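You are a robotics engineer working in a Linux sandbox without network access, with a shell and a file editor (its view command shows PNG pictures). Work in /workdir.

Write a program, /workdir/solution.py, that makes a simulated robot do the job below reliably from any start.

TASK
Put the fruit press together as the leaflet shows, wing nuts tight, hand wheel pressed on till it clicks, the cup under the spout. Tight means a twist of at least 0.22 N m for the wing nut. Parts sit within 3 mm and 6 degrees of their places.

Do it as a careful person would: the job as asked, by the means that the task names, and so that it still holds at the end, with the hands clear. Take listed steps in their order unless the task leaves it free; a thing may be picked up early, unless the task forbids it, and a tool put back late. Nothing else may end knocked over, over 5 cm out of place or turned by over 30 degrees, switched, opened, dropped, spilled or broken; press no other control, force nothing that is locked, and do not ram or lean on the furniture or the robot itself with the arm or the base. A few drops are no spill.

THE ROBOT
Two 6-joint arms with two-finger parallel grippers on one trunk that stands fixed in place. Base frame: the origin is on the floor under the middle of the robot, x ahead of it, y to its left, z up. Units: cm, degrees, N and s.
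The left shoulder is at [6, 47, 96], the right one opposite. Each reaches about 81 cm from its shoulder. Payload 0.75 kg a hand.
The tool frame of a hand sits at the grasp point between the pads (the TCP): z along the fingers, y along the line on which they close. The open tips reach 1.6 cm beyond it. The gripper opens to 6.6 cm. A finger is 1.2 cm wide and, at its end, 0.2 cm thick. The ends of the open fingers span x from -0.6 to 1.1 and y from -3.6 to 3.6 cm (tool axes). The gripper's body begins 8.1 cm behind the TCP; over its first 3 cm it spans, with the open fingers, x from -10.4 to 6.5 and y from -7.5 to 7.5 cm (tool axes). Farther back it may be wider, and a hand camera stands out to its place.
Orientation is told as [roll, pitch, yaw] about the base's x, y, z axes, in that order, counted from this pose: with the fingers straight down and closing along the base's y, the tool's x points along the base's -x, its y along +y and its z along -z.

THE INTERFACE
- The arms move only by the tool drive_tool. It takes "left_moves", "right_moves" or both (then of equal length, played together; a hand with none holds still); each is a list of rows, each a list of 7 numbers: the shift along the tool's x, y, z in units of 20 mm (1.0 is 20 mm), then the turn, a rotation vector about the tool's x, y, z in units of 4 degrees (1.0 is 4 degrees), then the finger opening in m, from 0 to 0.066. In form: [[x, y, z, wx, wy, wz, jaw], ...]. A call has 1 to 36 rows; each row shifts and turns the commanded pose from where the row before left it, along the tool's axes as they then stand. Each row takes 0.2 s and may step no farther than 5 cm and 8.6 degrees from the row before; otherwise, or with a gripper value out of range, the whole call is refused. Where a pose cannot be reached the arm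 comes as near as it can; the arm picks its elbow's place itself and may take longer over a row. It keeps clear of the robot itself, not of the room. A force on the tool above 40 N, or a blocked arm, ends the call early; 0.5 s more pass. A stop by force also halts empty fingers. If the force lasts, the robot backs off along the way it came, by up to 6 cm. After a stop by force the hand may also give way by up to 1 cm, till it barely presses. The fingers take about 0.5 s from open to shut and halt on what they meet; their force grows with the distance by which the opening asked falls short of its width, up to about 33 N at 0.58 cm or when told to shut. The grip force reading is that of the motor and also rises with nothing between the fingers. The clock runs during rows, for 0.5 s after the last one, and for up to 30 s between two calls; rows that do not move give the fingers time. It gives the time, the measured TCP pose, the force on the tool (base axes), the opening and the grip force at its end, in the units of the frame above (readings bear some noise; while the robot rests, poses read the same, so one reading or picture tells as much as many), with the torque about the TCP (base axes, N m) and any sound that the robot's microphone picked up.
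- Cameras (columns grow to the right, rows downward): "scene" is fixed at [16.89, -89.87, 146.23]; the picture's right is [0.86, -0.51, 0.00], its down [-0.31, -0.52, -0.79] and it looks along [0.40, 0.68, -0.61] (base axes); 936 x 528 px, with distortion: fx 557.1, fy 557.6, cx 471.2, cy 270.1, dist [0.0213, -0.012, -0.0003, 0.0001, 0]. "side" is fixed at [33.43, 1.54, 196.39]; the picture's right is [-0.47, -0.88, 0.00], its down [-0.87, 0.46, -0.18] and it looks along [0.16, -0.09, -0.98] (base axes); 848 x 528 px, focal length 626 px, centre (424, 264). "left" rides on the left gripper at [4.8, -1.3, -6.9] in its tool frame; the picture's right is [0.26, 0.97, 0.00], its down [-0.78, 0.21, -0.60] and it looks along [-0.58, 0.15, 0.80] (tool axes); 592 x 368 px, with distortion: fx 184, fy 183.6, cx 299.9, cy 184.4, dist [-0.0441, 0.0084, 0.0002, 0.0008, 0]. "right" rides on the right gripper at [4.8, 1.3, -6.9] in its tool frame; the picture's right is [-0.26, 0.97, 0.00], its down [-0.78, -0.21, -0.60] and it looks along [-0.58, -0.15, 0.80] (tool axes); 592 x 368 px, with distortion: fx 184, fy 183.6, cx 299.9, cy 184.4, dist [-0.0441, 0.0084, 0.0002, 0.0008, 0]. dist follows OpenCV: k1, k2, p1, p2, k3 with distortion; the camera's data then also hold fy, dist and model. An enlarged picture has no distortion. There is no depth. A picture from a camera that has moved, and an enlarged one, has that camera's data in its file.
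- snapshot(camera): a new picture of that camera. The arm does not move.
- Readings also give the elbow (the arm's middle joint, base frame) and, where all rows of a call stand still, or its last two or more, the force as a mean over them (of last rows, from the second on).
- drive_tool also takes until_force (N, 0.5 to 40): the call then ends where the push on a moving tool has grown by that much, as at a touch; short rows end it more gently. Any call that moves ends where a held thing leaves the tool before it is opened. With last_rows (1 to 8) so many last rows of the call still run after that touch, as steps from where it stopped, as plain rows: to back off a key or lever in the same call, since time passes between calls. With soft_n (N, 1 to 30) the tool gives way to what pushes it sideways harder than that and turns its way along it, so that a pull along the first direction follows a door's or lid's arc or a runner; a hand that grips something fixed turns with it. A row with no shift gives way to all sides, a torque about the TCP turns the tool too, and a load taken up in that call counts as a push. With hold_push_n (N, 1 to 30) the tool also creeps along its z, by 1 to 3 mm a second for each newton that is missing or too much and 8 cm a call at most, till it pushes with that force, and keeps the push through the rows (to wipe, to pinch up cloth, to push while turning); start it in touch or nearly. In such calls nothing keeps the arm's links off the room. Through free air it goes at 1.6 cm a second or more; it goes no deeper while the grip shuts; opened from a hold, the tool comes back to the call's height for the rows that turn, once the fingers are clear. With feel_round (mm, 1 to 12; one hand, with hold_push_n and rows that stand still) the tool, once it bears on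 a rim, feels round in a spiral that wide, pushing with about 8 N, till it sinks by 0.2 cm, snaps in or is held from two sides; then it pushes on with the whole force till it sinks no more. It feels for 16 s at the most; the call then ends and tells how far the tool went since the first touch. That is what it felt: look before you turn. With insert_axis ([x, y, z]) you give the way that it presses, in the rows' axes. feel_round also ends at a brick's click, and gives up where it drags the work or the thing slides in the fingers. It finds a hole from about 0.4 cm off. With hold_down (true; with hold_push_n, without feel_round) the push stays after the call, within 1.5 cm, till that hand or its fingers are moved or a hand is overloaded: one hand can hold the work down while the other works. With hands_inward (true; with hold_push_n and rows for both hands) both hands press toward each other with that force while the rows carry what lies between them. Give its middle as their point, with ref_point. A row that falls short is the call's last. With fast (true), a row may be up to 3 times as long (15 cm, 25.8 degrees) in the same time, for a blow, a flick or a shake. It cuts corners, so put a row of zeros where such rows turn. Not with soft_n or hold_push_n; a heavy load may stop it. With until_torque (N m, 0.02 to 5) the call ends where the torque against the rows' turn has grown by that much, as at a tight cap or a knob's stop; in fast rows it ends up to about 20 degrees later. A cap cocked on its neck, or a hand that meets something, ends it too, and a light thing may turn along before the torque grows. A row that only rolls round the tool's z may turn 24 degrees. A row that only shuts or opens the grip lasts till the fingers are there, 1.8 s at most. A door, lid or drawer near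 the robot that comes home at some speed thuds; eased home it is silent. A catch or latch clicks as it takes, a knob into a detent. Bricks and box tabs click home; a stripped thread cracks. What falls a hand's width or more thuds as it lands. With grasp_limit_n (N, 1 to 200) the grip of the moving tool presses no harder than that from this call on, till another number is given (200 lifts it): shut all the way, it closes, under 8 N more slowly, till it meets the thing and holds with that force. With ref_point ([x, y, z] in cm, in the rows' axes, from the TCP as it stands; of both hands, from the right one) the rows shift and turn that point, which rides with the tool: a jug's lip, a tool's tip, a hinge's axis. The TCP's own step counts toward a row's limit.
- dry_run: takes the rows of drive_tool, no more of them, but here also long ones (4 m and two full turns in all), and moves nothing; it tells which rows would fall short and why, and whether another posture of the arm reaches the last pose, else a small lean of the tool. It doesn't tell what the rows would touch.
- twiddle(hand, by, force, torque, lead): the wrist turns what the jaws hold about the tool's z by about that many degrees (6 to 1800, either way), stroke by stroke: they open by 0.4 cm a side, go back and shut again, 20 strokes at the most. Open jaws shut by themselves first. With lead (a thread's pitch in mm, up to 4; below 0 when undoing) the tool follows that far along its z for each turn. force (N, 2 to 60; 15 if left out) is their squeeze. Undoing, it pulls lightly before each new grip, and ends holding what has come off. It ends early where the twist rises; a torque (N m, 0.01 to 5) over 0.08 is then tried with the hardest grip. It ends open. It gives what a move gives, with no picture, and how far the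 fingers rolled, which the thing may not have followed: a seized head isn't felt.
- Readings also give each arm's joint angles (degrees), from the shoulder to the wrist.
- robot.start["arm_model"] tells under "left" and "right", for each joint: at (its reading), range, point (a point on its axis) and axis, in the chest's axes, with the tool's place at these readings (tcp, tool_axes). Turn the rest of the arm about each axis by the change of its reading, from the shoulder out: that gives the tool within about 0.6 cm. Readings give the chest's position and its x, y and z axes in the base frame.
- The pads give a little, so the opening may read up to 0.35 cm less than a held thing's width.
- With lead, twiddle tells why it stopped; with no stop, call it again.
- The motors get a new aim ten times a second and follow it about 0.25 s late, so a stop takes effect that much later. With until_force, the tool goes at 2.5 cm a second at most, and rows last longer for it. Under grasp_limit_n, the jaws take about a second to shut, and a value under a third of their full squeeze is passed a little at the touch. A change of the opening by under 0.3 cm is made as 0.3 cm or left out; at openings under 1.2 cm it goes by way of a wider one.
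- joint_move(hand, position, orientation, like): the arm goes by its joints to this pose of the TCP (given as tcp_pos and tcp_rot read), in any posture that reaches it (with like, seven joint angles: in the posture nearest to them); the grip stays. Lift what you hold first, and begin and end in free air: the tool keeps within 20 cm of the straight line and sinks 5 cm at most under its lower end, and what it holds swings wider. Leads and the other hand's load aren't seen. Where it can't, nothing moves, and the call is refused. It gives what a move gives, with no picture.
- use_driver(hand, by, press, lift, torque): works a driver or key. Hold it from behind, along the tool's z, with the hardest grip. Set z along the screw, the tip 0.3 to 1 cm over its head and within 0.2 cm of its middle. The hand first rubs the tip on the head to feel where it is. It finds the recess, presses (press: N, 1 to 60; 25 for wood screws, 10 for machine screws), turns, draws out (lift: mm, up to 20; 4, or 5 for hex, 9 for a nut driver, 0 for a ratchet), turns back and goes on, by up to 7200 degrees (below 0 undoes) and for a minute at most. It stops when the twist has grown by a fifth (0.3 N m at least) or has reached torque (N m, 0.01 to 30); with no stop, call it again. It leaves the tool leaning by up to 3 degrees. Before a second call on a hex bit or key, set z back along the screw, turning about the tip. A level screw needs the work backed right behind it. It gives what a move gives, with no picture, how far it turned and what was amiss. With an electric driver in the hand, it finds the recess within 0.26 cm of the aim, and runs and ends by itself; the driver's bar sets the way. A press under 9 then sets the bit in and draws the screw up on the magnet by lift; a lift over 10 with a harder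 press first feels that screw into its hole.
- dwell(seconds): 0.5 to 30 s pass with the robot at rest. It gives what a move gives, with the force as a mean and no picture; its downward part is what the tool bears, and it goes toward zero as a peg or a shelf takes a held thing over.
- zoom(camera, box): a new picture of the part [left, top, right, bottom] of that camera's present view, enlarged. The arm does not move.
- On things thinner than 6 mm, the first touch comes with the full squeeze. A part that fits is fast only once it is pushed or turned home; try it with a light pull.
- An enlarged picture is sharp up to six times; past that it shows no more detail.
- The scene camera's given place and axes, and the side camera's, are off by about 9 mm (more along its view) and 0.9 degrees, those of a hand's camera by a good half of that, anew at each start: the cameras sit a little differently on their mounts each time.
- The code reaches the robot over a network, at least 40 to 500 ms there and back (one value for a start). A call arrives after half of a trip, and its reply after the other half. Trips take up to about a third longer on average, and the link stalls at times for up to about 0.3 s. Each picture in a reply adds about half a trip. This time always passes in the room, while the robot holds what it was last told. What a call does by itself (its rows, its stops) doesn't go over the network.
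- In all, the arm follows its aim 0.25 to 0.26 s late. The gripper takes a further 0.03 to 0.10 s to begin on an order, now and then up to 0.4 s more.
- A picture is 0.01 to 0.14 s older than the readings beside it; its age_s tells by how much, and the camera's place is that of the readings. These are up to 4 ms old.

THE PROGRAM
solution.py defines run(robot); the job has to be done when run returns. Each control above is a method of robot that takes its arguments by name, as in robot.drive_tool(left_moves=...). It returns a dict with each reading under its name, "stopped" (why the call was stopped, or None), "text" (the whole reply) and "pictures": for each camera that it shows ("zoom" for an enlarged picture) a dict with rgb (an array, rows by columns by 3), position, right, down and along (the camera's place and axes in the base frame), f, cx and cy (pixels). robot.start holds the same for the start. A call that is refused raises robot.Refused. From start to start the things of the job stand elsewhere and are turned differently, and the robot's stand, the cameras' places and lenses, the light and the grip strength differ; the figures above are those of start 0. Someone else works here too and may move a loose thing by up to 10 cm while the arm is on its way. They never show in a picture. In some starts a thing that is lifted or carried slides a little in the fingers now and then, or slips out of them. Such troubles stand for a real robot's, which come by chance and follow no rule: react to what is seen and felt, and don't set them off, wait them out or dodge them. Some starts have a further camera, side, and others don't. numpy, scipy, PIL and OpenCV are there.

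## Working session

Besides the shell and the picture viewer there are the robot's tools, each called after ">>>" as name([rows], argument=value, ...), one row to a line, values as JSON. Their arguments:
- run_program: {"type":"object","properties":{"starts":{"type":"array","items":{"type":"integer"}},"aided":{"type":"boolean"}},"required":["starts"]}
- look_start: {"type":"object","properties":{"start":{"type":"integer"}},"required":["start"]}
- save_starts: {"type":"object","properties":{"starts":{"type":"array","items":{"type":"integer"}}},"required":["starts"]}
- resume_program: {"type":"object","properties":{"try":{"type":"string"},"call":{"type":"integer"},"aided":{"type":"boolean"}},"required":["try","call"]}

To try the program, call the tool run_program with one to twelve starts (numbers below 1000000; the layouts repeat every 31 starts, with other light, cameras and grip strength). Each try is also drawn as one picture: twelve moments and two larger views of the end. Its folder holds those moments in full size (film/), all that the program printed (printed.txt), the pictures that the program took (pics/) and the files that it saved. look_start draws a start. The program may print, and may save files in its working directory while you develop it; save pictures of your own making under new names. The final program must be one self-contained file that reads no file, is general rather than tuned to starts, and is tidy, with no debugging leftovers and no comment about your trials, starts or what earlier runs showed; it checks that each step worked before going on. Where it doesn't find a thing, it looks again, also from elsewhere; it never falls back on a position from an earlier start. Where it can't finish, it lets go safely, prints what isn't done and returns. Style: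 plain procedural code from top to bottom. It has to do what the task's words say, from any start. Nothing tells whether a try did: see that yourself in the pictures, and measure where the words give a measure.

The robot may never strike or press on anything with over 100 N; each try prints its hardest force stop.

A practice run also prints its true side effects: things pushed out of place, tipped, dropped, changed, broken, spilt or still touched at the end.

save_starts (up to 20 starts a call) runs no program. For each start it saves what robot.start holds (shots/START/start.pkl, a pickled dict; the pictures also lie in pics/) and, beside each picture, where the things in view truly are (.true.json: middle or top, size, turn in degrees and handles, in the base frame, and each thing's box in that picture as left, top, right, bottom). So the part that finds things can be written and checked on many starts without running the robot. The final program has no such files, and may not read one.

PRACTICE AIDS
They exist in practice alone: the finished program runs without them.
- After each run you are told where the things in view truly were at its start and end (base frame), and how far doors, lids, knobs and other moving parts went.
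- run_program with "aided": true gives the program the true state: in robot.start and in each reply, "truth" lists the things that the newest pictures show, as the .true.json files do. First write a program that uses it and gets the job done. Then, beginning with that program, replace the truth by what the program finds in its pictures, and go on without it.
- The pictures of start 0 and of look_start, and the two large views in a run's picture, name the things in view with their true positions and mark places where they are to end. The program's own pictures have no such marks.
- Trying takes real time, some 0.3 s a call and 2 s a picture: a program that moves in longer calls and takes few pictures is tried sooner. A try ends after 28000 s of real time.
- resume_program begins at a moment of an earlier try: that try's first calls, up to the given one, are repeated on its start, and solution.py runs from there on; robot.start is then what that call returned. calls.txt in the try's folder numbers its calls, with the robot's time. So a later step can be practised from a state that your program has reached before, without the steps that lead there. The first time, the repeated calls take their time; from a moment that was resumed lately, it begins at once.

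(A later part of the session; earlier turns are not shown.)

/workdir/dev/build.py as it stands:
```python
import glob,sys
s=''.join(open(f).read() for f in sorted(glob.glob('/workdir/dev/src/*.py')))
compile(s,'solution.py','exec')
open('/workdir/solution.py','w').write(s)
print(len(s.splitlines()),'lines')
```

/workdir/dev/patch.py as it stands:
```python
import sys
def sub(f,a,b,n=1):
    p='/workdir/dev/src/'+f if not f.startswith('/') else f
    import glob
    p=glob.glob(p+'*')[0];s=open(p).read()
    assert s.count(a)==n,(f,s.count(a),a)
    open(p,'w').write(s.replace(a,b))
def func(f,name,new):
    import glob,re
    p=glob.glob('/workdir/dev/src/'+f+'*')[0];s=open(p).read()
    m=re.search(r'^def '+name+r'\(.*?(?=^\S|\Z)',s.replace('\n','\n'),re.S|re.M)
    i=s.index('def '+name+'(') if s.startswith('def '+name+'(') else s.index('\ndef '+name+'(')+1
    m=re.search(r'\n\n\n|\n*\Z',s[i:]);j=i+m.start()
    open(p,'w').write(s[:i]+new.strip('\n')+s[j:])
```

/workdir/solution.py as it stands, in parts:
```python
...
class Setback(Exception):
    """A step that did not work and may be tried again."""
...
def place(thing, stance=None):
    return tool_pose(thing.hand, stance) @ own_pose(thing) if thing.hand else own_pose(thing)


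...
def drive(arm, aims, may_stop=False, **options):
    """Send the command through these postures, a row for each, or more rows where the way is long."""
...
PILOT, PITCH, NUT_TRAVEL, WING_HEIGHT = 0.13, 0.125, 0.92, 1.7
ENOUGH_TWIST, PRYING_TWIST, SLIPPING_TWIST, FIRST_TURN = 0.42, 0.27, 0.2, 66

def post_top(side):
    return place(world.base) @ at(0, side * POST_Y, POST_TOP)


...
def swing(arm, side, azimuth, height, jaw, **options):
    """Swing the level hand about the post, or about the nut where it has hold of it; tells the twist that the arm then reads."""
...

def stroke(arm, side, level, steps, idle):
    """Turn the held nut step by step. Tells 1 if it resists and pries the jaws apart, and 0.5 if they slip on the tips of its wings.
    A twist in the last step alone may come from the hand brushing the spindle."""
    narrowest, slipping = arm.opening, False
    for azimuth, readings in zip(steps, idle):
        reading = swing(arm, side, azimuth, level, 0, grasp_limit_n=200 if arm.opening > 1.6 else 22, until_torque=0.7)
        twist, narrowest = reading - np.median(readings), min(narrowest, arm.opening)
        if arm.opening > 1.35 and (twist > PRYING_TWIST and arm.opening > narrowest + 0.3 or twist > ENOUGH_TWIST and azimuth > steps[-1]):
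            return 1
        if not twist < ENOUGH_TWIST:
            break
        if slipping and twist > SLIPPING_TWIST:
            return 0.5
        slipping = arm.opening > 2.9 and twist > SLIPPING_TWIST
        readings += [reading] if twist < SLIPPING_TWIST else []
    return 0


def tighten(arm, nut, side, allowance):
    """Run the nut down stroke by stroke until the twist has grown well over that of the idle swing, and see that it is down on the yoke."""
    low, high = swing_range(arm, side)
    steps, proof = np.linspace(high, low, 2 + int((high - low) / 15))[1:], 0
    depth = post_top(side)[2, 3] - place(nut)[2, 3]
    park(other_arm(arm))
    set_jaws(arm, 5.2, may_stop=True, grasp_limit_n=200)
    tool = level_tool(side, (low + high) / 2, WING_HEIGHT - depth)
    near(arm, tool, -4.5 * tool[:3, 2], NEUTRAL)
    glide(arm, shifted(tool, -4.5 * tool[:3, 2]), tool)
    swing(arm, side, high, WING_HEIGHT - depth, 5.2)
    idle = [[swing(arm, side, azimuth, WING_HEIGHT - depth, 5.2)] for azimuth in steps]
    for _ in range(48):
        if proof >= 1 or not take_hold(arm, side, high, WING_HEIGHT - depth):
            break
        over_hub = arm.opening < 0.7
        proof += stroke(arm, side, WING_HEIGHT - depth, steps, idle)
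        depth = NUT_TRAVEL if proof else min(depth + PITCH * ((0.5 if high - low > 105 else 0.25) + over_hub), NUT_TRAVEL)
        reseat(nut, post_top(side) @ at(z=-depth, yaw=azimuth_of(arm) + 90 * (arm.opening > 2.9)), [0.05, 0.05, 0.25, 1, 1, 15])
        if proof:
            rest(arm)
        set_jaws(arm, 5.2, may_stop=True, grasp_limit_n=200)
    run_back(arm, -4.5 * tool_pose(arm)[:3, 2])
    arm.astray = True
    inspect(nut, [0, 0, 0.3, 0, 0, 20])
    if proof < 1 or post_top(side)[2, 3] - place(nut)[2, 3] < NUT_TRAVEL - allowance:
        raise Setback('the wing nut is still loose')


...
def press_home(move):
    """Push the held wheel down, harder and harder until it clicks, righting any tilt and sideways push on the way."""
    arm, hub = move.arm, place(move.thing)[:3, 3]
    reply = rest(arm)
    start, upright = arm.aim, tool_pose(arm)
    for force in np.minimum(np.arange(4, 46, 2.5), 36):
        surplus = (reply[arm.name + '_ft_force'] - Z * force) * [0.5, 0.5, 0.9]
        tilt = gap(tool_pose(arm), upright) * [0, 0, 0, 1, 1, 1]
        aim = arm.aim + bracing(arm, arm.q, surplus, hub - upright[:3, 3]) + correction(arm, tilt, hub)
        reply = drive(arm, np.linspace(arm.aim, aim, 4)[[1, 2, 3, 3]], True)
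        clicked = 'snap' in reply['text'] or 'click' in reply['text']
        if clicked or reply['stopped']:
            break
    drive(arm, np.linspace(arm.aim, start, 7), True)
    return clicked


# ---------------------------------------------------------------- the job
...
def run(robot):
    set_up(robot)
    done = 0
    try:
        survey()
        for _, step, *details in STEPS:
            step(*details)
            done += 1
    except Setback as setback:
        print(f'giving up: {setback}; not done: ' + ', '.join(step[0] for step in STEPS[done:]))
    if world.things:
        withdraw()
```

```bash
cd /workdir/dev; head -30 src/a_math.py; cat src/d_parts.py; cat harness.py full.py cfg.py; ls -la /workdir/runs/05[0-6]* | head -40
```

```text
"""Put the fruit press together: strainer, staves, hoop, sleeves, yoke, wing nuts, hand wheel and cup, in that order.

The parts are found by fitting models of them to the pictures. Each is grasped, measured in the fingers against its seat,
lowered by feel and then looked at. A step that did not work is planned anew from what the cameras show.
"""
from contextlib import suppress
from functools import lru_cache, partial
from itertools import chain, islice, permutations

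import cv2
import numpy as np
from scipy.spatial.transform import Rotation

cv2.setNumThreads(1)


class Record:
    def __init__(self, **fields):
        vars(self).update(fields)


class Setback(Exception):
    """A step that did not work and may be tried again."""


class Surprise(Setback):
    """A part that is not where it was thought to be."""


class Bump(Setback):


# ---------------------------------------------------------------- the press and its parts

TABLE = 74.0
TRAY_FLOOR, POCKET_TOP, POCKET_RADIUS = 5.53, 7.45, 5.525
POST_Y, POST_TOP, COLUMN_TOP = 9.8, 20.12, 11.79
PAD_X, PAD_TOP = -12.19, 0.23
HOOP_HOME, YOKE_HOME = 13.45, 15.58
STAVE_LENGTH, SLEEVE_LENGTH, BEAM_LOW, BEAM_TOP, PIN_FOOT, PIN_TOP = 9.0, 6.0, 2.21, 3.54, 9.3, 10.6
RACK_FLOOR, RACK_DEPTH, STAVE_ROUNDING = 0.8, 1.73, 0.15
RACK_SLOTS = [at(5.2 * k, 0, RACK_FLOOR) for k in range(-2, 3)]
SIDEWAYS = pose(turns(0, 90))


def base_solids():
    solids = [drum(8.48, 5.28, TRAY_FLOOR, marked=False), drum(8.48, 5.28, 6.79, bore=8.07), circle(8.07, TRAY_FLOOR),
              drum(3.48, 0, PAD_TOP, PAD_X), box(PAD_X + 3.3, 0, -0.87, 0.87, 0, PAD_TOP),
              box(-11.16, -8.2, -1.05, 1.05, 5.28, TRAY_FLOOR)]
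    for k in range(10):
        solids += [box(r, r + 0.29, -0.85, 0.85, TRAY_FLOOR, POCKET_TOP, at(yaw=18 + 36 * k)) for r in (4.61, 6.15)]
        solids += [prism([(5.4, -0.22), (6.28, -0.5), (6.28, 0.5), (5.4, 0.22)], TRAY_FLOOR, 7.4, at(yaw=36 * k))]
    for side in (1, -1):
        y = side * POST_Y
        solids += [drum(0.4, COLUMN_TOP, POST_TOP, 0, y), drum(1.29, 6.6, COLUMN_TOP, 0, y, r_top=1.09),
                   box(-1.3, 1.3, y - 1.3, y + 1.3, 0.6, 6.6), box(-4.29, 4.29, y - 1.56, y + 1.56, 0, 0.6),
                   box(-11.16, -8.2, side * 1.05, side * 1.48, 5.28, 6.66)]
    return solids


def part(name, solids, colour, spots, rests=(np.eye(4),), swing=180, weight=0.3):
    """spots show the part's colour and the halo beside them does not; rests are its ways to lie."""
    m = model(*solids, name=name, colour=colour, spots=np.array(spots, float), rests=rests, swing=swing, weight=weight)
    halo = np.vstack([m.spots + apply(at(yaw=a), X * r) for r in (1, 1.7, 2.6, 3.5) for a in range(0, 360, 30)])
    halo = halo[np.abs(distance(m, halo) - 1.1) < 0.4]
    m.halo = halo[np.random.default_rng(0).permutation(len(halo))[:16]]
    return m


def ring(r, z, n=8):
    return [(r * np.cos(a), r * np.sin(a), z) for a in (np.arange(n) + 0.5) * 2 * np.pi / n]


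def rack_solids():
    return [box(-12.76, 12.76, -3.38, 3.38, 0, 0.75)] + [box(-12.76, 12.76, y, y + 0.84, 0.75, 2.53) for y in (0.63, -1.47)]


def stave_solid(place=np.eye(4)):
    return box(-1.356, 1.356, -0.456, 0.456, 0.044, STAVE_LENGTH - 0.044, place)


WING = [(0.8, 0.0), (1.72, 0.85), (1.75, 2.07), (1.32, 2.22), (0.62, 1.1)]
FLAT, PRONE = at(0, 0.9, 0.84) @ SIDEWAYS, at(0, 0.9, 1.26) @ pose(turns(0, 118.6))
BASE = part('base', base_solids(), 'green', ring(7.5, 6, 6) + [(0, 0, 5.5), (-10.5, 0, 6), (PAD_X - 2, 0, 0)] +
            [(x, side * POST_Y, z) for side in (1, -1) for x, z in ((-3, 0), (3, 0), (0, 10))], swing=30)
LEAFLET = part('leaflet', [prism([(0, 0.7), (18, 0), (15, 26.6)], -21, 21, SIDEWAYS, marked=False),
                           line((0, -21, 0.7), (0, 21, 0.7)), line((15, -21, 26.6), (15, 21, 26.6)),
                           line((0, -21, 0.7), (15, -21, 26.6)), line((0, 21, 0.7), (15, 21, 26.6))],
               'pale', [(15 * s, y, 0.7 + 26 * s) for s in (0.03, 0.3, 0.6) for y in (-20, -10, 0, 10, 20)], swing=20)
RACK = part('rack', rack_solids(), 'slate', [(x, y, 0.7) for x in (-11, -4, 4, 11) for y in (-2.4, 2.4)])
FULL_RACK = part('rack', rack_solids() + [stave_solid(slot) for slot in RACK_SLOTS], 'slate', RACK.spots)
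STAVE = part('stave', [stave_solid()], 'oak', [(0, 0, z) for z in (3, 4.5, 6, 7.5, 8.5)],
             (np.eye(4), at(0, 4.5, 0.5) @ SIDEWAYS, at(-4.5, 0, 1.4) @ pose(turns(1, 90))))
STRAINER = part('strainer', [drum(4.41, 0, 0.2), drum(0.79, 0.2, 3.0)], 'pale', ring(4, 0.2) + ring(2, 0.2, 4), weight=1.2)
HOOP = part('hoop', [drum(6.6, 0, 1.5, bore=4.76)], 'pale', ring(5.7, 1.5, 12), weight=1.1)
SLEEVE = part('sleeve', [drum(1.0, 0, SLEEVE_LENGTH, bore=0.44)], 'pale', ring(0.72, SLEEVE_LENGTH, 6),
              (np.eye(4), at(0, 3, 1) @ SIDEWAYS))
YOKE = part('yoke', [box(-11.37, 11.37, -1.29, 1.29, BEAM_LOW, BEAM_TOP), drum(1.59, 2.18, 4.15), drum(4.47, 0, 0.5),
                     drum(0.63, 0.5, 8.92), drum(0.9, 8.92, PIN_FOOT), drum(0.47, PIN_FOOT, PIN_TOP),
                     circle(0.46, BEAM_TOP, POST_Y), circle(0.46, BEAM_TOP, -POST_Y)],
            'red', [(x, 0, 3) for x in (-10.8, -8, -5.5, -3, 3, 5.5, 8, 10.8)], weight=4.7)
NUT = part('nut', [drum(0.84, 0, 1.1, bore=0.48)] + [prism(WING, -0.23, 0.23, at(yaw=a) @ SIDEWAYS) for a in (0, 180)],
           'brass', [(x, 0, z) for x, z in ((-1.4, 1.5), (-1, 0.8), (0, 0.5), (1, 0.8), (1.4, 1.5))],
           (FLAT, FLAT @ at(yaw=20), FLAT @ at(yaw=-20), PRONE, np.eye(4), at(z=2.22) @ pose(turns(0, 180))))
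WHEEL = part('wheel', [drum(4.43, 0.51, 1.07, bore=3.87, marked=False), circle(4.15, 0.79, flank=0.46), circle(4.15, 0.79, flank=-0.46),
                       drum(1.3, 0, 2.43), circle(1.3, 1.36)] + [box(1.2, 3.9, -0.34, 0.34, 0.61, 1.0, at(yaw=90 * k)) for k in range(4)],
             'red', ring(4.15, 0.8, 12) + [(0, 0, 2)], weight=1.7)
CUP = part('cup', [drum(2.6, 0, 3.74, bore=2.51, marked=False), drum(2.74, 3.74, 3.88, bore=2.51), drum(2.6, 0, 0.1, marked=False),
                   circle(2.6, 0), circle(2.51, 0.1)] + [line((0, 0, 0), (0, 0, 3.74), (r, r)) for r in (2.6, -2.6)],
           'enamel', ring(1.2, 3, 6), (np.eye(4), at(0, 1.9, 2.65) @ SIDEWAYS))
BUILT = model(drum(6.6, TRAY_FLOOR, 15), box(-1.3, 1.3, -11.4, 11.4, COLUMN_TOP, POST_TOP), drum(1.5, POST_TOP, YOKE_HOME + PIN_TOP))
ELBOW_ROOM = model(drum(11, 0, 1))

# ---------------------------------------------------------------- the robot's own shape


def finger(side, opening):
    def section(x0, x1, y0, y1, z):
        return [(x, side * (opening / 2 + y), z) for x, y in ((x0, y0), (x1, y0), (x1, y1), (x0, y1))]

    tip, knee = section(-0.11, 0.85, -0.03, 0.18, 1.59), section(-1.98, 2.0, 0.47, 2.32, -3.8)
    root, foot = section(-2.6, 3.0, 0.5, 2.9, -4.9), section(-2.0, 2.5, 0.5, 3.0, -7.8)
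    return [loft(tip, knee, marked=False), loft(knee, root, marked=False), loft(root, foot, marked=False),
            line(tip[0], tip[1]), line(tip[0], knee[0]), line(tip[2], knee[2])]


@lru_cache(maxsize=None)
def fingers(opening):
    return model(*finger(1, opening), *finger(-1, opening))


PALM = model(*[box(*size, marked=False) for size in (
    (-2, 2, -7.7, 7.7, -10.4, -7.8), (-3.7, 3.6, -3, 3, -10.6, -8.1), (-2.7, 2.7, -2.9, 2.9, -22, -10.5))])
MOUNT = model(box(-12.2, -6, -2.3, 2.3, -14.8, -9.6, marked=False), box(-6, -3, -2, 2, -14.5, -11.5, marked=False))
LENS = model(box(3, 6.6, -2.5, 2.5, -9.6, -7.2, marked=False))
FORE = model(drum(3.5, 0, FOREARM + 1, marked=False), drum(5.5, -2, 15, marked=False))
HOUSING = model(drum(5.5, 19, 28, marked=False))
UPPER = model(drum(5.5, 0, UPPER_ARM + 2, marked=False))
TRUNK = model(box(-20, 19, -62, 62, 60, 84, marked=False), box(-8, 8, -6, 6, 84, 170, marked=False))
TABLE_TOP = model(box(-25, 47, -68, 68, -5, 0, marked=False))
WALL = model(box(-70, 60, 69, 80, -10, 80, marked=False))
# development harness: logging, overlays, checkpoints
from load import load
load(globals())
import pickle,time,os,sys,glob,traceback,builtins
np.set_printoptions(precision=2,suppress=True,linewidth=200)
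G=globals();DEV=Record(n=0,pic=0,t0=time.time(),log=None,views=[],save=True,truth={},reply=None)
def log(*a):
    if DEV.log is None: DEV.log=open('log.txt','a')
    builtins.print(f'[{DEV.n}]',*[np.round(x,2) if isinstance(x,(float,np.floating,np.ndarray)) else x for x in a],file=DEV.log,flush=True)
NAMED={k:v for k,v in G.items() if isinstance(v,Record) and hasattr(v,'planes')}
NAMED['NO_WAY']=NO_WAY
class P_(pickle.Pickler):
    def persistent_id(s,o):
        if isinstance(o,Record):
            for k,v in NAMED.items():
                if o is v: return k
        if isinstance(o,Proxy): return 'robot'
        if isinstance(o,Record) and hasattr(o,'take'): return 'move'
class U_(pickle.Unpickler):
    def persistent_load(s,k): return NAMED.get(k)
    def find_class(s,m,n): return Record if n in('Record','SimpleNamespace') else super().find_class(m,n)
def checkpoint(label,extra=None):
    with open(f'ck_{DEV.n}.pkl','wb') as f: P_(f).dump((vars(world),DEV.n,extra))
    log('== CHECKPOINT',label,f'real {time.time()-DEV.t0:.0f} cpu {time.process_time():.0f} mem {__import__("resource").getrusage(0).ru_maxrss//1000}')
def restore(path,robot=None):
    w,DEV.n,extra=U_(open(path,'rb')).load();vars(world).update(w);world.robot=robot;[vars(a).setdefault('bias',np.zeros(6)) for a in world.arms];return extra
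class Proxy:
    def __init__(s,r): s._r=r;s.start=r.start;s.Refused=r.Refused
    def __getattr__(s,k):
        def f(**a):
            try: r=getattr(s._r,k)(**a)
            except s._r.Refused as e: log('REFUSED',k,str(e)[:200]);raise
            DEV.n+=1;DEV.reply=r
            if 'truth' in r and k in('zoom','snapshot'): DEV.truth=r['truth']
            if k not in('zoom','snapshot'):
                h=a.get('hand') or ('left' if 'left_moves' in a else 'right')
                builtins.print(DEV.n,round(r['t'],1),'<'.join(f.name for f in traceback.extract_stack()[-3:-10:-1] if f.name not in('w','<lambda>','drive','follow','<listcomp>'))[:50],h[0],r[h+'_tcp_pos'],r[h+'_tcp_rot'],'F',r[h+'_ft_force'],r[h+'_ft_torque'],r[h+'_finger_gap'],r['stopped'] or '',file=open('readings.txt','a'))
            head='\n'.join(l for l in r['text'].split('\n') if not l.startswith(('t:','left_','right_','chest','left joints allow','right joints allow','stops so far')))
            if k not in('zoom','snapshot') and (r['stopped'] or head.strip()): log('TEXT',k,r['stopped'],head[:400].replace('\n',' | '))
            return r
        return f
DEV.verbose=False
_mv=make_view
def make_view(camera,picture):
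    flush();v=_mv(camera,picture);v.rgb=picture['rgb'];v.n=DEV.n;v.things=[];DEV.views.append(v);return v
def draw(v,things,scale=1):
    im=v.rgb.copy() if scale==1 else cv2.resize(v.rgb,None,fx=scale,fy=scale,interpolation=cv2.INTER_CUBIC)
    for t in things:
        P,D=visible_marks(t,v.camera,v.lens,v.stance,600)
        uv=project(v.lens,apply(inverse(place(v.camera,v.stance)),P))
        for u in (uv+0.5)*scale-0.5: cv2.circle(im,(int(u[0]*16),int(u[1]*16)),10,(255,0,255),-1,cv2.LINE_AA,4)
    return im
def flush():
    DEV.views.clear()
_measure=measure
def measure(thing,view):
    f=_measure(thing,view)
    if f and DEV.fits: log('  fit',view.camera.name,f'f{view.lens.f[0]:.0f}',thing.kind.name if thing.kind else 'fingers',f.count,f'q{f.quality:.2f} s{f.surprise:.1f}',f.nudge)
    return f
DEV.fits=False
_fit=fit
def fit(thing,view,*a):
    r=_fit(thing,view,*a)
    if DEV.save and hasattr(view,'rgb') and DEV.fits:
        view.things.append(thing);os.makedirs('ov',exist_ok=True)
        cv2.imwrite(f'ov/{view.n}.jpg',draw(view,view.things)[...,::-1],[1,88])
    return r
def gname(g): return f"{round(np.degrees(np.arccos(np.clip(-g.T[2,2],-1,1))))}{'w' if g.width>2.7 else ''}{'^' if g.T[2,0]>0.01 else ''}"
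def inventory():
    for t in world.things: log(' ',t.kind.name,place(t)[:3,3],round(heading(place(t)[:,0])),'seated'*t.seated)
def guarded(f,robot):
    try: f(Proxy(robot))
    except Exception: log(traceback.format_exc());print(traceback.format_exc()[-600:])
    log(f'END real {time.time()-DEV.t0:.0f} cpu {time.process_time():.0f}')
_fb=find_base
def find_base(views):
    with open('views.pkl','wb') as f: P_(f).dump((vars(world),DEV.n,views))
    return _fb(views)
_search=search
def search(kind,views,area=WORK_AREA,ways=(0,)):
    t0=time.process_time();R=_search(kind,views,area,ways)
    if kind is not BASE: log(' search',kind.name,len(views),'|'.join(f'{T[0,3]:.1f},{T[1,3]:.1f},{T[2,3]:.1f} {heading(T[:,0]):.0f} s{q:.2f}' for T,q in R[:2]),f'{time.process_time()-t0:.1f}s')
    return R
_fit2=fit
def fit(thing,view,*a):
    r=_fit2(thing,view,*a)
    if r is False and DEV.bad and hasattr(view,'rgb') and thing.kind:
        os.makedirs('bad',exist_ok=True);f=DEV.last;n=f'bad/{view.n}_{view.camera.name}_{thing.kind.name}'
        log('  misfit',view.camera.name,thing.kind.name,f.count,f'q{f.quality:.2f} s{f.surprise:.1f}',f.nudge)
        x,P=world.x,world.P;believe(f);cv2.imwrite(n+'.jpg',draw(view,[thing])[...,::-1],[1,85]);world.x,world.P=x,P
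    return r
DEV.bad=True
_measure2=measure
def measure(thing,view):
    DEV.last=_measure2(thing,view);return DEV.last
# dev runner: the whole job with logs and checkpoints
import harness
from harness import *
from show import grid
def wrap_(name,before=None,after=None):
    f=G[name]
    def w(*a,**k):
        if before: before(*a,**k)
        r=f(*a,**k)
        if after: after(r,*a,**k)
        return r
    G[name]=w
def shots(p,r=3,cams=None,th=()):
    ims=[]
    for c in cams or world.cameras:
        if sees(c,ball(p,1.5))>0.1:
            v=take_view(c,ball(p,r));ims.append(draw(v,th) if th else v.rgb)
    if ims: grid(ims,f'shot_{DEV.n}.jpg',cols=2,w=700)
def truth_of(thing):
    c=apply(place(thing),thing.kind.middle)
    L=[t for t in DEV.truth or [] if thing.kind.name in t['name'] and 'centre' in t]
    if not L: return ''
    t=min(L,key=lambda t:norm(np.array(t['centre'])-c));return f"truth{np.array(t['centre'])} est{c}"
def say(*a): log('SAY',*a);print(*a)
G['print']=say
wrap_('choose_move',after=lambda r,*a:(lambda m,last:log(f'MOVE {m.thing.kind.name} {m.arm.name} {gname(m.grip)} cost {m.cost:.1f}',place(m.thing)[:2,3],'direct' if last else f'relay {m.put.spot.places[0][:2,3]}','askew',np.round([m.put.spot.costs[m.put.index],lean(m.put.spot.places[m.put.index])],1),'gc',round(m.grip.cost,1),'open',m.take.opening,m.put.opening))(*r))
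wrap_('hold',before=lambda arm,thing,grip:log('  held',arm.opening,gap(inverse(grip),inverse(tool_pose(arm))@place(thing))))
wrap_('peck',after=lambda r,m,*a:log('  peck',r,miss_of(m)))
wrap_('lower',after=lambda r,m:log('  lower',r,miss_of(m),DEV.reply[m.arm.name+'_ft_force']))
wrap_('inspect',after=lambda r,t,*p:log('  inspect',t.kind.name,(inverse(place(world.base))@place(t))[:3,3],f'lean {lean(place(t)):.1f}',err_of(t)))
def err_of(thing):
    B=place(world.base);N=at(*(np.round(B[:2,3]/5)*5),74);c=apply(N@inverse(B)@place(thing),thing.kind.middle)
    L=[t for t in DEV.truth or [] if thing.kind.name in t['name'] and 'centre' in t]
    if not L: return ''
    t=min(L,key=lambda t:norm(np.array(t['centre'])-c));return f"err{c-t['centre']} tilt {t.get('tilt')}/{abs(wrap(lean(place(thing)),180)):.0f}"
wrap_('look_at_seat',after=lambda r,m,c:log('  seat look',r,*[v.camera.name for v in DEV.rec],'doubt',widest_doubt(m),err_of(m.thing)))
import io
DEV.rec=[]
_tv=G['take_view']
def tv_(camera,points=None):
    v=_tv(camera,points);DEV.rec.append(v);return v
G['take_view']=tv_
def slim(v): return Record(camera=v.camera.name,lens=v.lens,stance=v.stance,png=cv2.imencode('.png',v.rgb,[16,1])[1])
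def recorded(name):
    f=G[name]
    def w(*a,**k):
        b=io.BytesIO();P_(b).dump(({k:v for k,v in vars(world).items()},[x for x in a if not(isinstance(x,list) and x and hasattr(x[0],'image'))]));n=DEV.n;DEV.rec=[]
        given=[v for x in a if isinstance(x,list) and x and hasattr(x[0],'image') for v in x]
        r=f(*a,**k)
        if DEV.rec and cfg.get('REC',True) and (name=='look' or DEV.step>1):
            os.makedirs('rec',exist_ok=True)
            st=[fr.name for fr in traceback.extract_stack() if fr.name not in('w','<lambda>')][-5:]
            with open(f'rec/{n}_{name}.pkl','wb') as o: P_(o).dump(dict(state=b.getvalue(),views=[slim(v) for v in DEV.rec],given=[slim(v) for v in given],truth=DEV.truth,stack=st,result=r,after=(world.x,np.diag(world.P).copy())))
        return r
    G[name]=w
recorded('look');recorded('find')
class Slim(P_):
    pass
wrap_('reconsider',after=lambda r,t,v:t.kind is NUT and log('  nut pose',place(t)[:3,3],f'lean {lean(place(t)):.0f} roll {np.degrees(np.arcsin(place(t)[2,0])):.0f} yaw {heading(place(t)[:3,0]):.0f}'))
wrap_('start_thread',after=lambda r,*a:log('  thread',r))
wrap_('press_home',after=lambda r,*a:log('  click',r))
wrap_('lose',before=lambda t:log('  LOSE',t.kind.name,place(t)[:3,3]))
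wrap_('locate',after=lambda r,t:log('  LOCATE',t.kind.name,r,place(t)[:3,3]))
wrap_('shove',before=lambda m:log('  SHOVE MOVE',m.arm.name,m.take.spot.path[-1]))
wrap_('rake',before=lambda *a:log('  RAKE MOVE'))
wrap_('peer_round',after=lambda r,t,*a:log('  PEER LOCATE',t.kind.name,r,place(t)[:3,3]))
wrap_('put_aside',before=lambda a:log('  PUT ASIDE'))
wrap_('swing',after=lambda r,arm,side,az,h,jaw,**k:DEV.swings.append(f'{az:.0f}:{r:.2f}' + (f'/{arm.opening:.2f}' if not jaw else 'o')))
DEV.swings=[]
def once(name):
    """finished top-level calls are remembered so that a resumed run skips them"""
    f=G[name]
    def w(*a,**k):
        if DEV.inside: return f(*a,**k)
        DEV.step+=1
        if DEV.step<=len(DEV.done): return DEV.done[DEV.step-1]
        if DEV.step>DEV.stop: raise Stop
        DEV.inside=True
        try: r=f(*a,**k)
        finally:
            DEV.inside=False
            if DEV.swings: log('  swings',' '.join(DEV.swings));DEV.swings.clear()
        DEV.done.append(r)
        if name=='survey': inventory();log('lost',[t.kind.name for t in world.lost])
        checkpoint(f'{DEV.step} {name}',DEV.done)
        return r
    G[name]=w
class Stop(Exception): pass
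DEV.step=0;DEV.done=[];DEV.inside=False;DEV.stop=999
for n in ('survey','pocket_order','install','tighten'): once(n)
cfg={};exec(open('/workdir/dev/cfg.py').read(),globals(),cfg)
def main(robot):
    if robot.start['t']>1:
        DEV.reply=robot.start
        G['set_up']=lambda r:None
        DEV.done=restore(cfg['CK'],robot)
    DEV.stop=cfg.get('STOP',999);DEV.fits=cfg.get('FITS',False)
    G['STEPS']=[(n,G[f.__name__] if f.__name__!='w' else f,*d) for n,f,*d in G['STEPS'] if not any(x in n for x in cfg.get('SKIP',()))]
    with suppress(Stop):
        if 'hook' in cfg: cfg['hook']()
        harness.run(robot)
def run(robot): guarded(main,robot)
/workdir/runs/050_start35:
total 4076
drwxr-xr-x   4 agent agent    4096 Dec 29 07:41 .
drwxr-xr-x 177 agent agent    4096 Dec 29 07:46 ..
drwxr-xr-x   2 agent agent    4096 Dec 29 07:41 bad
-rw-r--r--   1 agent agent   10265 Jan  1  1970 calls.txt
-rw-r--r--   1 agent agent  343140 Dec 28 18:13 ck_120.pkl
-rw-r--r--   1 agent agent  343145 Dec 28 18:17 ck_198.pkl
-rw-r--r--   1 agent agent  343152 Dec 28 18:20 ck_269.pkl
-rw-r--r--   1 agent agent  343150 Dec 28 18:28 ck_398.pkl
-rw-r--r--   1 agent agent  343155 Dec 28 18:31 ck_463.pkl
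-rw-r--r--   1 agent agent  343080 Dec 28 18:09 ck_47.pkl
-rw-r--r--   1 agent agent  343118 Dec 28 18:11 ck_84.pkl
-rw-r--r--   1 agent agent 1663375 Jan  1  1970 film.png
-rw-r--r--   1 agent agent   11373 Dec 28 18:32 log.txt
-rw-r--r--   1 agent agent     374 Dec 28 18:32 printed.txt
-rw-r--r--   1 agent agent   47434 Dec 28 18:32 readings.txt
drwxr-xr-x   2 agent agent    4096 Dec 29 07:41 rec
-rw-r--r--   1 agent agent      67 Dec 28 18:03 solution.py

/workdir/runs/050_start36:
total 3936
drwxr-xr-x   4 agent agent    4096 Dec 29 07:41 .
drwxr-xr-x 177 agent agent    4096 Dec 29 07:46 ..
drwxr-xr-x   2 agent agent    4096 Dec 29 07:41 bad
-rw-r--r--   1 agent agent   10670 Jan  1  1970 calls.txt
-rw-r--r--   1 agent agent  343137 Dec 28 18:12 ck_119.pkl
-rw-r--r--   1 agent agent  343143 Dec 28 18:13 ck_162.pkl
-rw-r--r--   1 agent agent  343148 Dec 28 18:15 ck_215.pkl
-rw-r--r--   1 agent agent  343149 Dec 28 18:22 ck_355.pkl
-rw-r--r--   1 agent agent  343157 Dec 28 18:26 ck_456.pkl
-rw-r--r--   1 agent agent  343002 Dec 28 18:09 ck_47.pkl
-rw-r--r--   1 agent agent  343117 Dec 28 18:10 ck_81.pkl
-rw-r--r--   1 agent agent 1518369 Jan  1  1970 film.png
-rw-r--r--   1 agent agent   12042 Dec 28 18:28 log.txt
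-rw-r--r--   1 agent agent     465 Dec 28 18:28 printed.txt
-rw-r--r--   1 agent agent   50166 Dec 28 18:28 readings.txt
drwxr-xr-x   2 agent agent    4096 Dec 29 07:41 rec
-rw-r--r--   1 agent agent      67 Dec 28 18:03 solution.py
```

```bash
cd /workdir/dev; cat > p31.py <<'E'
from patch import *
func('l_','stroke','''
def stroke(arm, side, level, steps, idle):
    """Turn the held nut step by step. Tells 1 if it resists and pries the jaws apart, or 0.5 if they slip on the tips of its wings,
    and the twist. A twist in the last step alone may come from the hand brushing the spindle."""
    narrowest, slipping = arm.opening, False
    for azimuth, readings in zip(steps, idle):
        reading = swing(arm, side, azimuth, level, 0, grasp_limit_n=200 if arm.opening > 1.6 else 22, until_torque=MOST_TWIST)
        twist, narrowest = reading - np.median(readings), min(narrowest, arm.opening)
        if arm.opening > 1.35 and (twist > PRYING_TWIST and arm.opening > narrowest + 0.3 or twist > ENOUGH_TWIST and azimuth > steps[-1]):
            return 1, min(twist, MOST_TWIST)
        if not twist < ENOUGH_TWIST:
            break
        if slipping and twist > SLIPPING_TWIST:
            return 0.5, twist
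        slipping = arm.opening > 2.9 and twist > SLIPPING_TWIST
        readings += [reading] if twist < SLIPPING_TWIST else []
    return 0, 0.0
''')
sub('l_','ENOUGH_TWIST, PRYING_TWIST, SLIPPING_TWIST, FIRST_TURN = 0.42, 0.27, 0.2, 66','MOST_TWIST, ENOUGH_TWIST, PRYING_TWIST, SLIPPING_TWIST, FIRST_TURN = 0.7, 0.42, 0.27, 0.2, 66')
sub('l_','''        proof += stroke(arm, side, WING_HEIGHT - depth, steps, idle)
''','''        more, twist = stroke(arm, side, WING_HEIGHT - depth, steps, idle)
        proof += more
''')
sub('l_','''    if proof < 1 or post_top(side)[2, 3] - place(nut)[2, 3] < NUT_TRAVEL - allowance:
        raise Setback('the wing nut is still loose')
''','''    depth = post_top(side)[2, 3] - place(nut)[2, 3]
    if proof < 1 or depth < NUT_TRAVEL - allowance:
        raise Setback('the wing nut is still loose')
    print(f'a wing nut is tight: {twist:.2f} N m, {10 * depth:.1f} mm down its post')
''')
sub('l_','''    drive(arm, np.linspace(arm.aim, start, 7), True)
    return clicked''','''    drive(arm, np.linspace(arm.aim, start, 7), True)
    if clicked:
        print('the hand wheel has clicked')
    return clicked''')
sub('m_','''            done += 1
    except Setback''','''            done += 1
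        print('the press is put together')
    except Setback''')
E
python p31.py; python build.py; diff solution_058.py ../solution.py; python -m pyflakes ../solution.py 2>&1 | head
```

```text
2544 lines
2214c2214
< ENOUGH_TWIST, PRYING_TWIST, SLIPPING_TWIST, FIRST_TURN = 0.42, 0.27, 0.2, 66
---
> MOST_TWIST, ENOUGH_TWIST, PRYING_TWIST, SLIPPING_TWIST, FIRST_TURN = 0.7, 0.42, 0.27, 0.2, 66
2306,2307c2306,2307
<     """Turn the held nut step by step. Tells 1 if it resists and pries the jaws apart, and 0.5 if they slip on the tips of its wings.
<     A twist in the last step alone may come from the hand brushing the spindle."""
---
>     """Turn the held nut step by step. Tells 1 if it resists and pries the jaws apart, or 0.5 if they slip on the tips of its wings,
>     and the twist. A twist in the last step alone may come from the hand brushing the spindle."""
2310c2310
<         reading = swing(arm, side, azimuth, level, 0, grasp_limit_n=200 if arm.opening > 1.6 else 22, until_torque=0.7)
---
>         reading = swing(arm, side, azimuth, level, 0, grasp_limit_n=200 if arm.opening > 1.6 else 22, until_torque=MOST_TWIST)
2313c2313
<             return 1
---
>             return 1, min(twist, MOST_TWIST)
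2317c2317
<             return 0.5
---
>             return 0.5, twist
2320c2320
<     return 0
---
>     return 0, 0.0
2339c2339,2340
<         proof += stroke(arm, side, WING_HEIGHT - depth, steps, idle)
---
>         more, twist = stroke(arm, side, WING_HEIGHT - depth, steps, idle)
>         proof += more
2348c2349,2350
<     if proof < 1 or post_top(side)[2, 3] - place(nut)[2, 3] < NUT_TRAVEL - allowance:
---
>     depth = post_top(side)[2, 3] - place(nut)[2, 3]
>     if proof < 1 or depth < NUT_TRAVEL - allowance:
2349a2352
>     print(f'a wing nut is tight: {twist:.2f} N m, {10 * depth:.1f} mm down its post')
2370a2374,2375
>     if clicked:
>         print('the hand wheel has clicked')
2534a2540
>         print('the press is put together')
python3.13: No module named pyflakes
```

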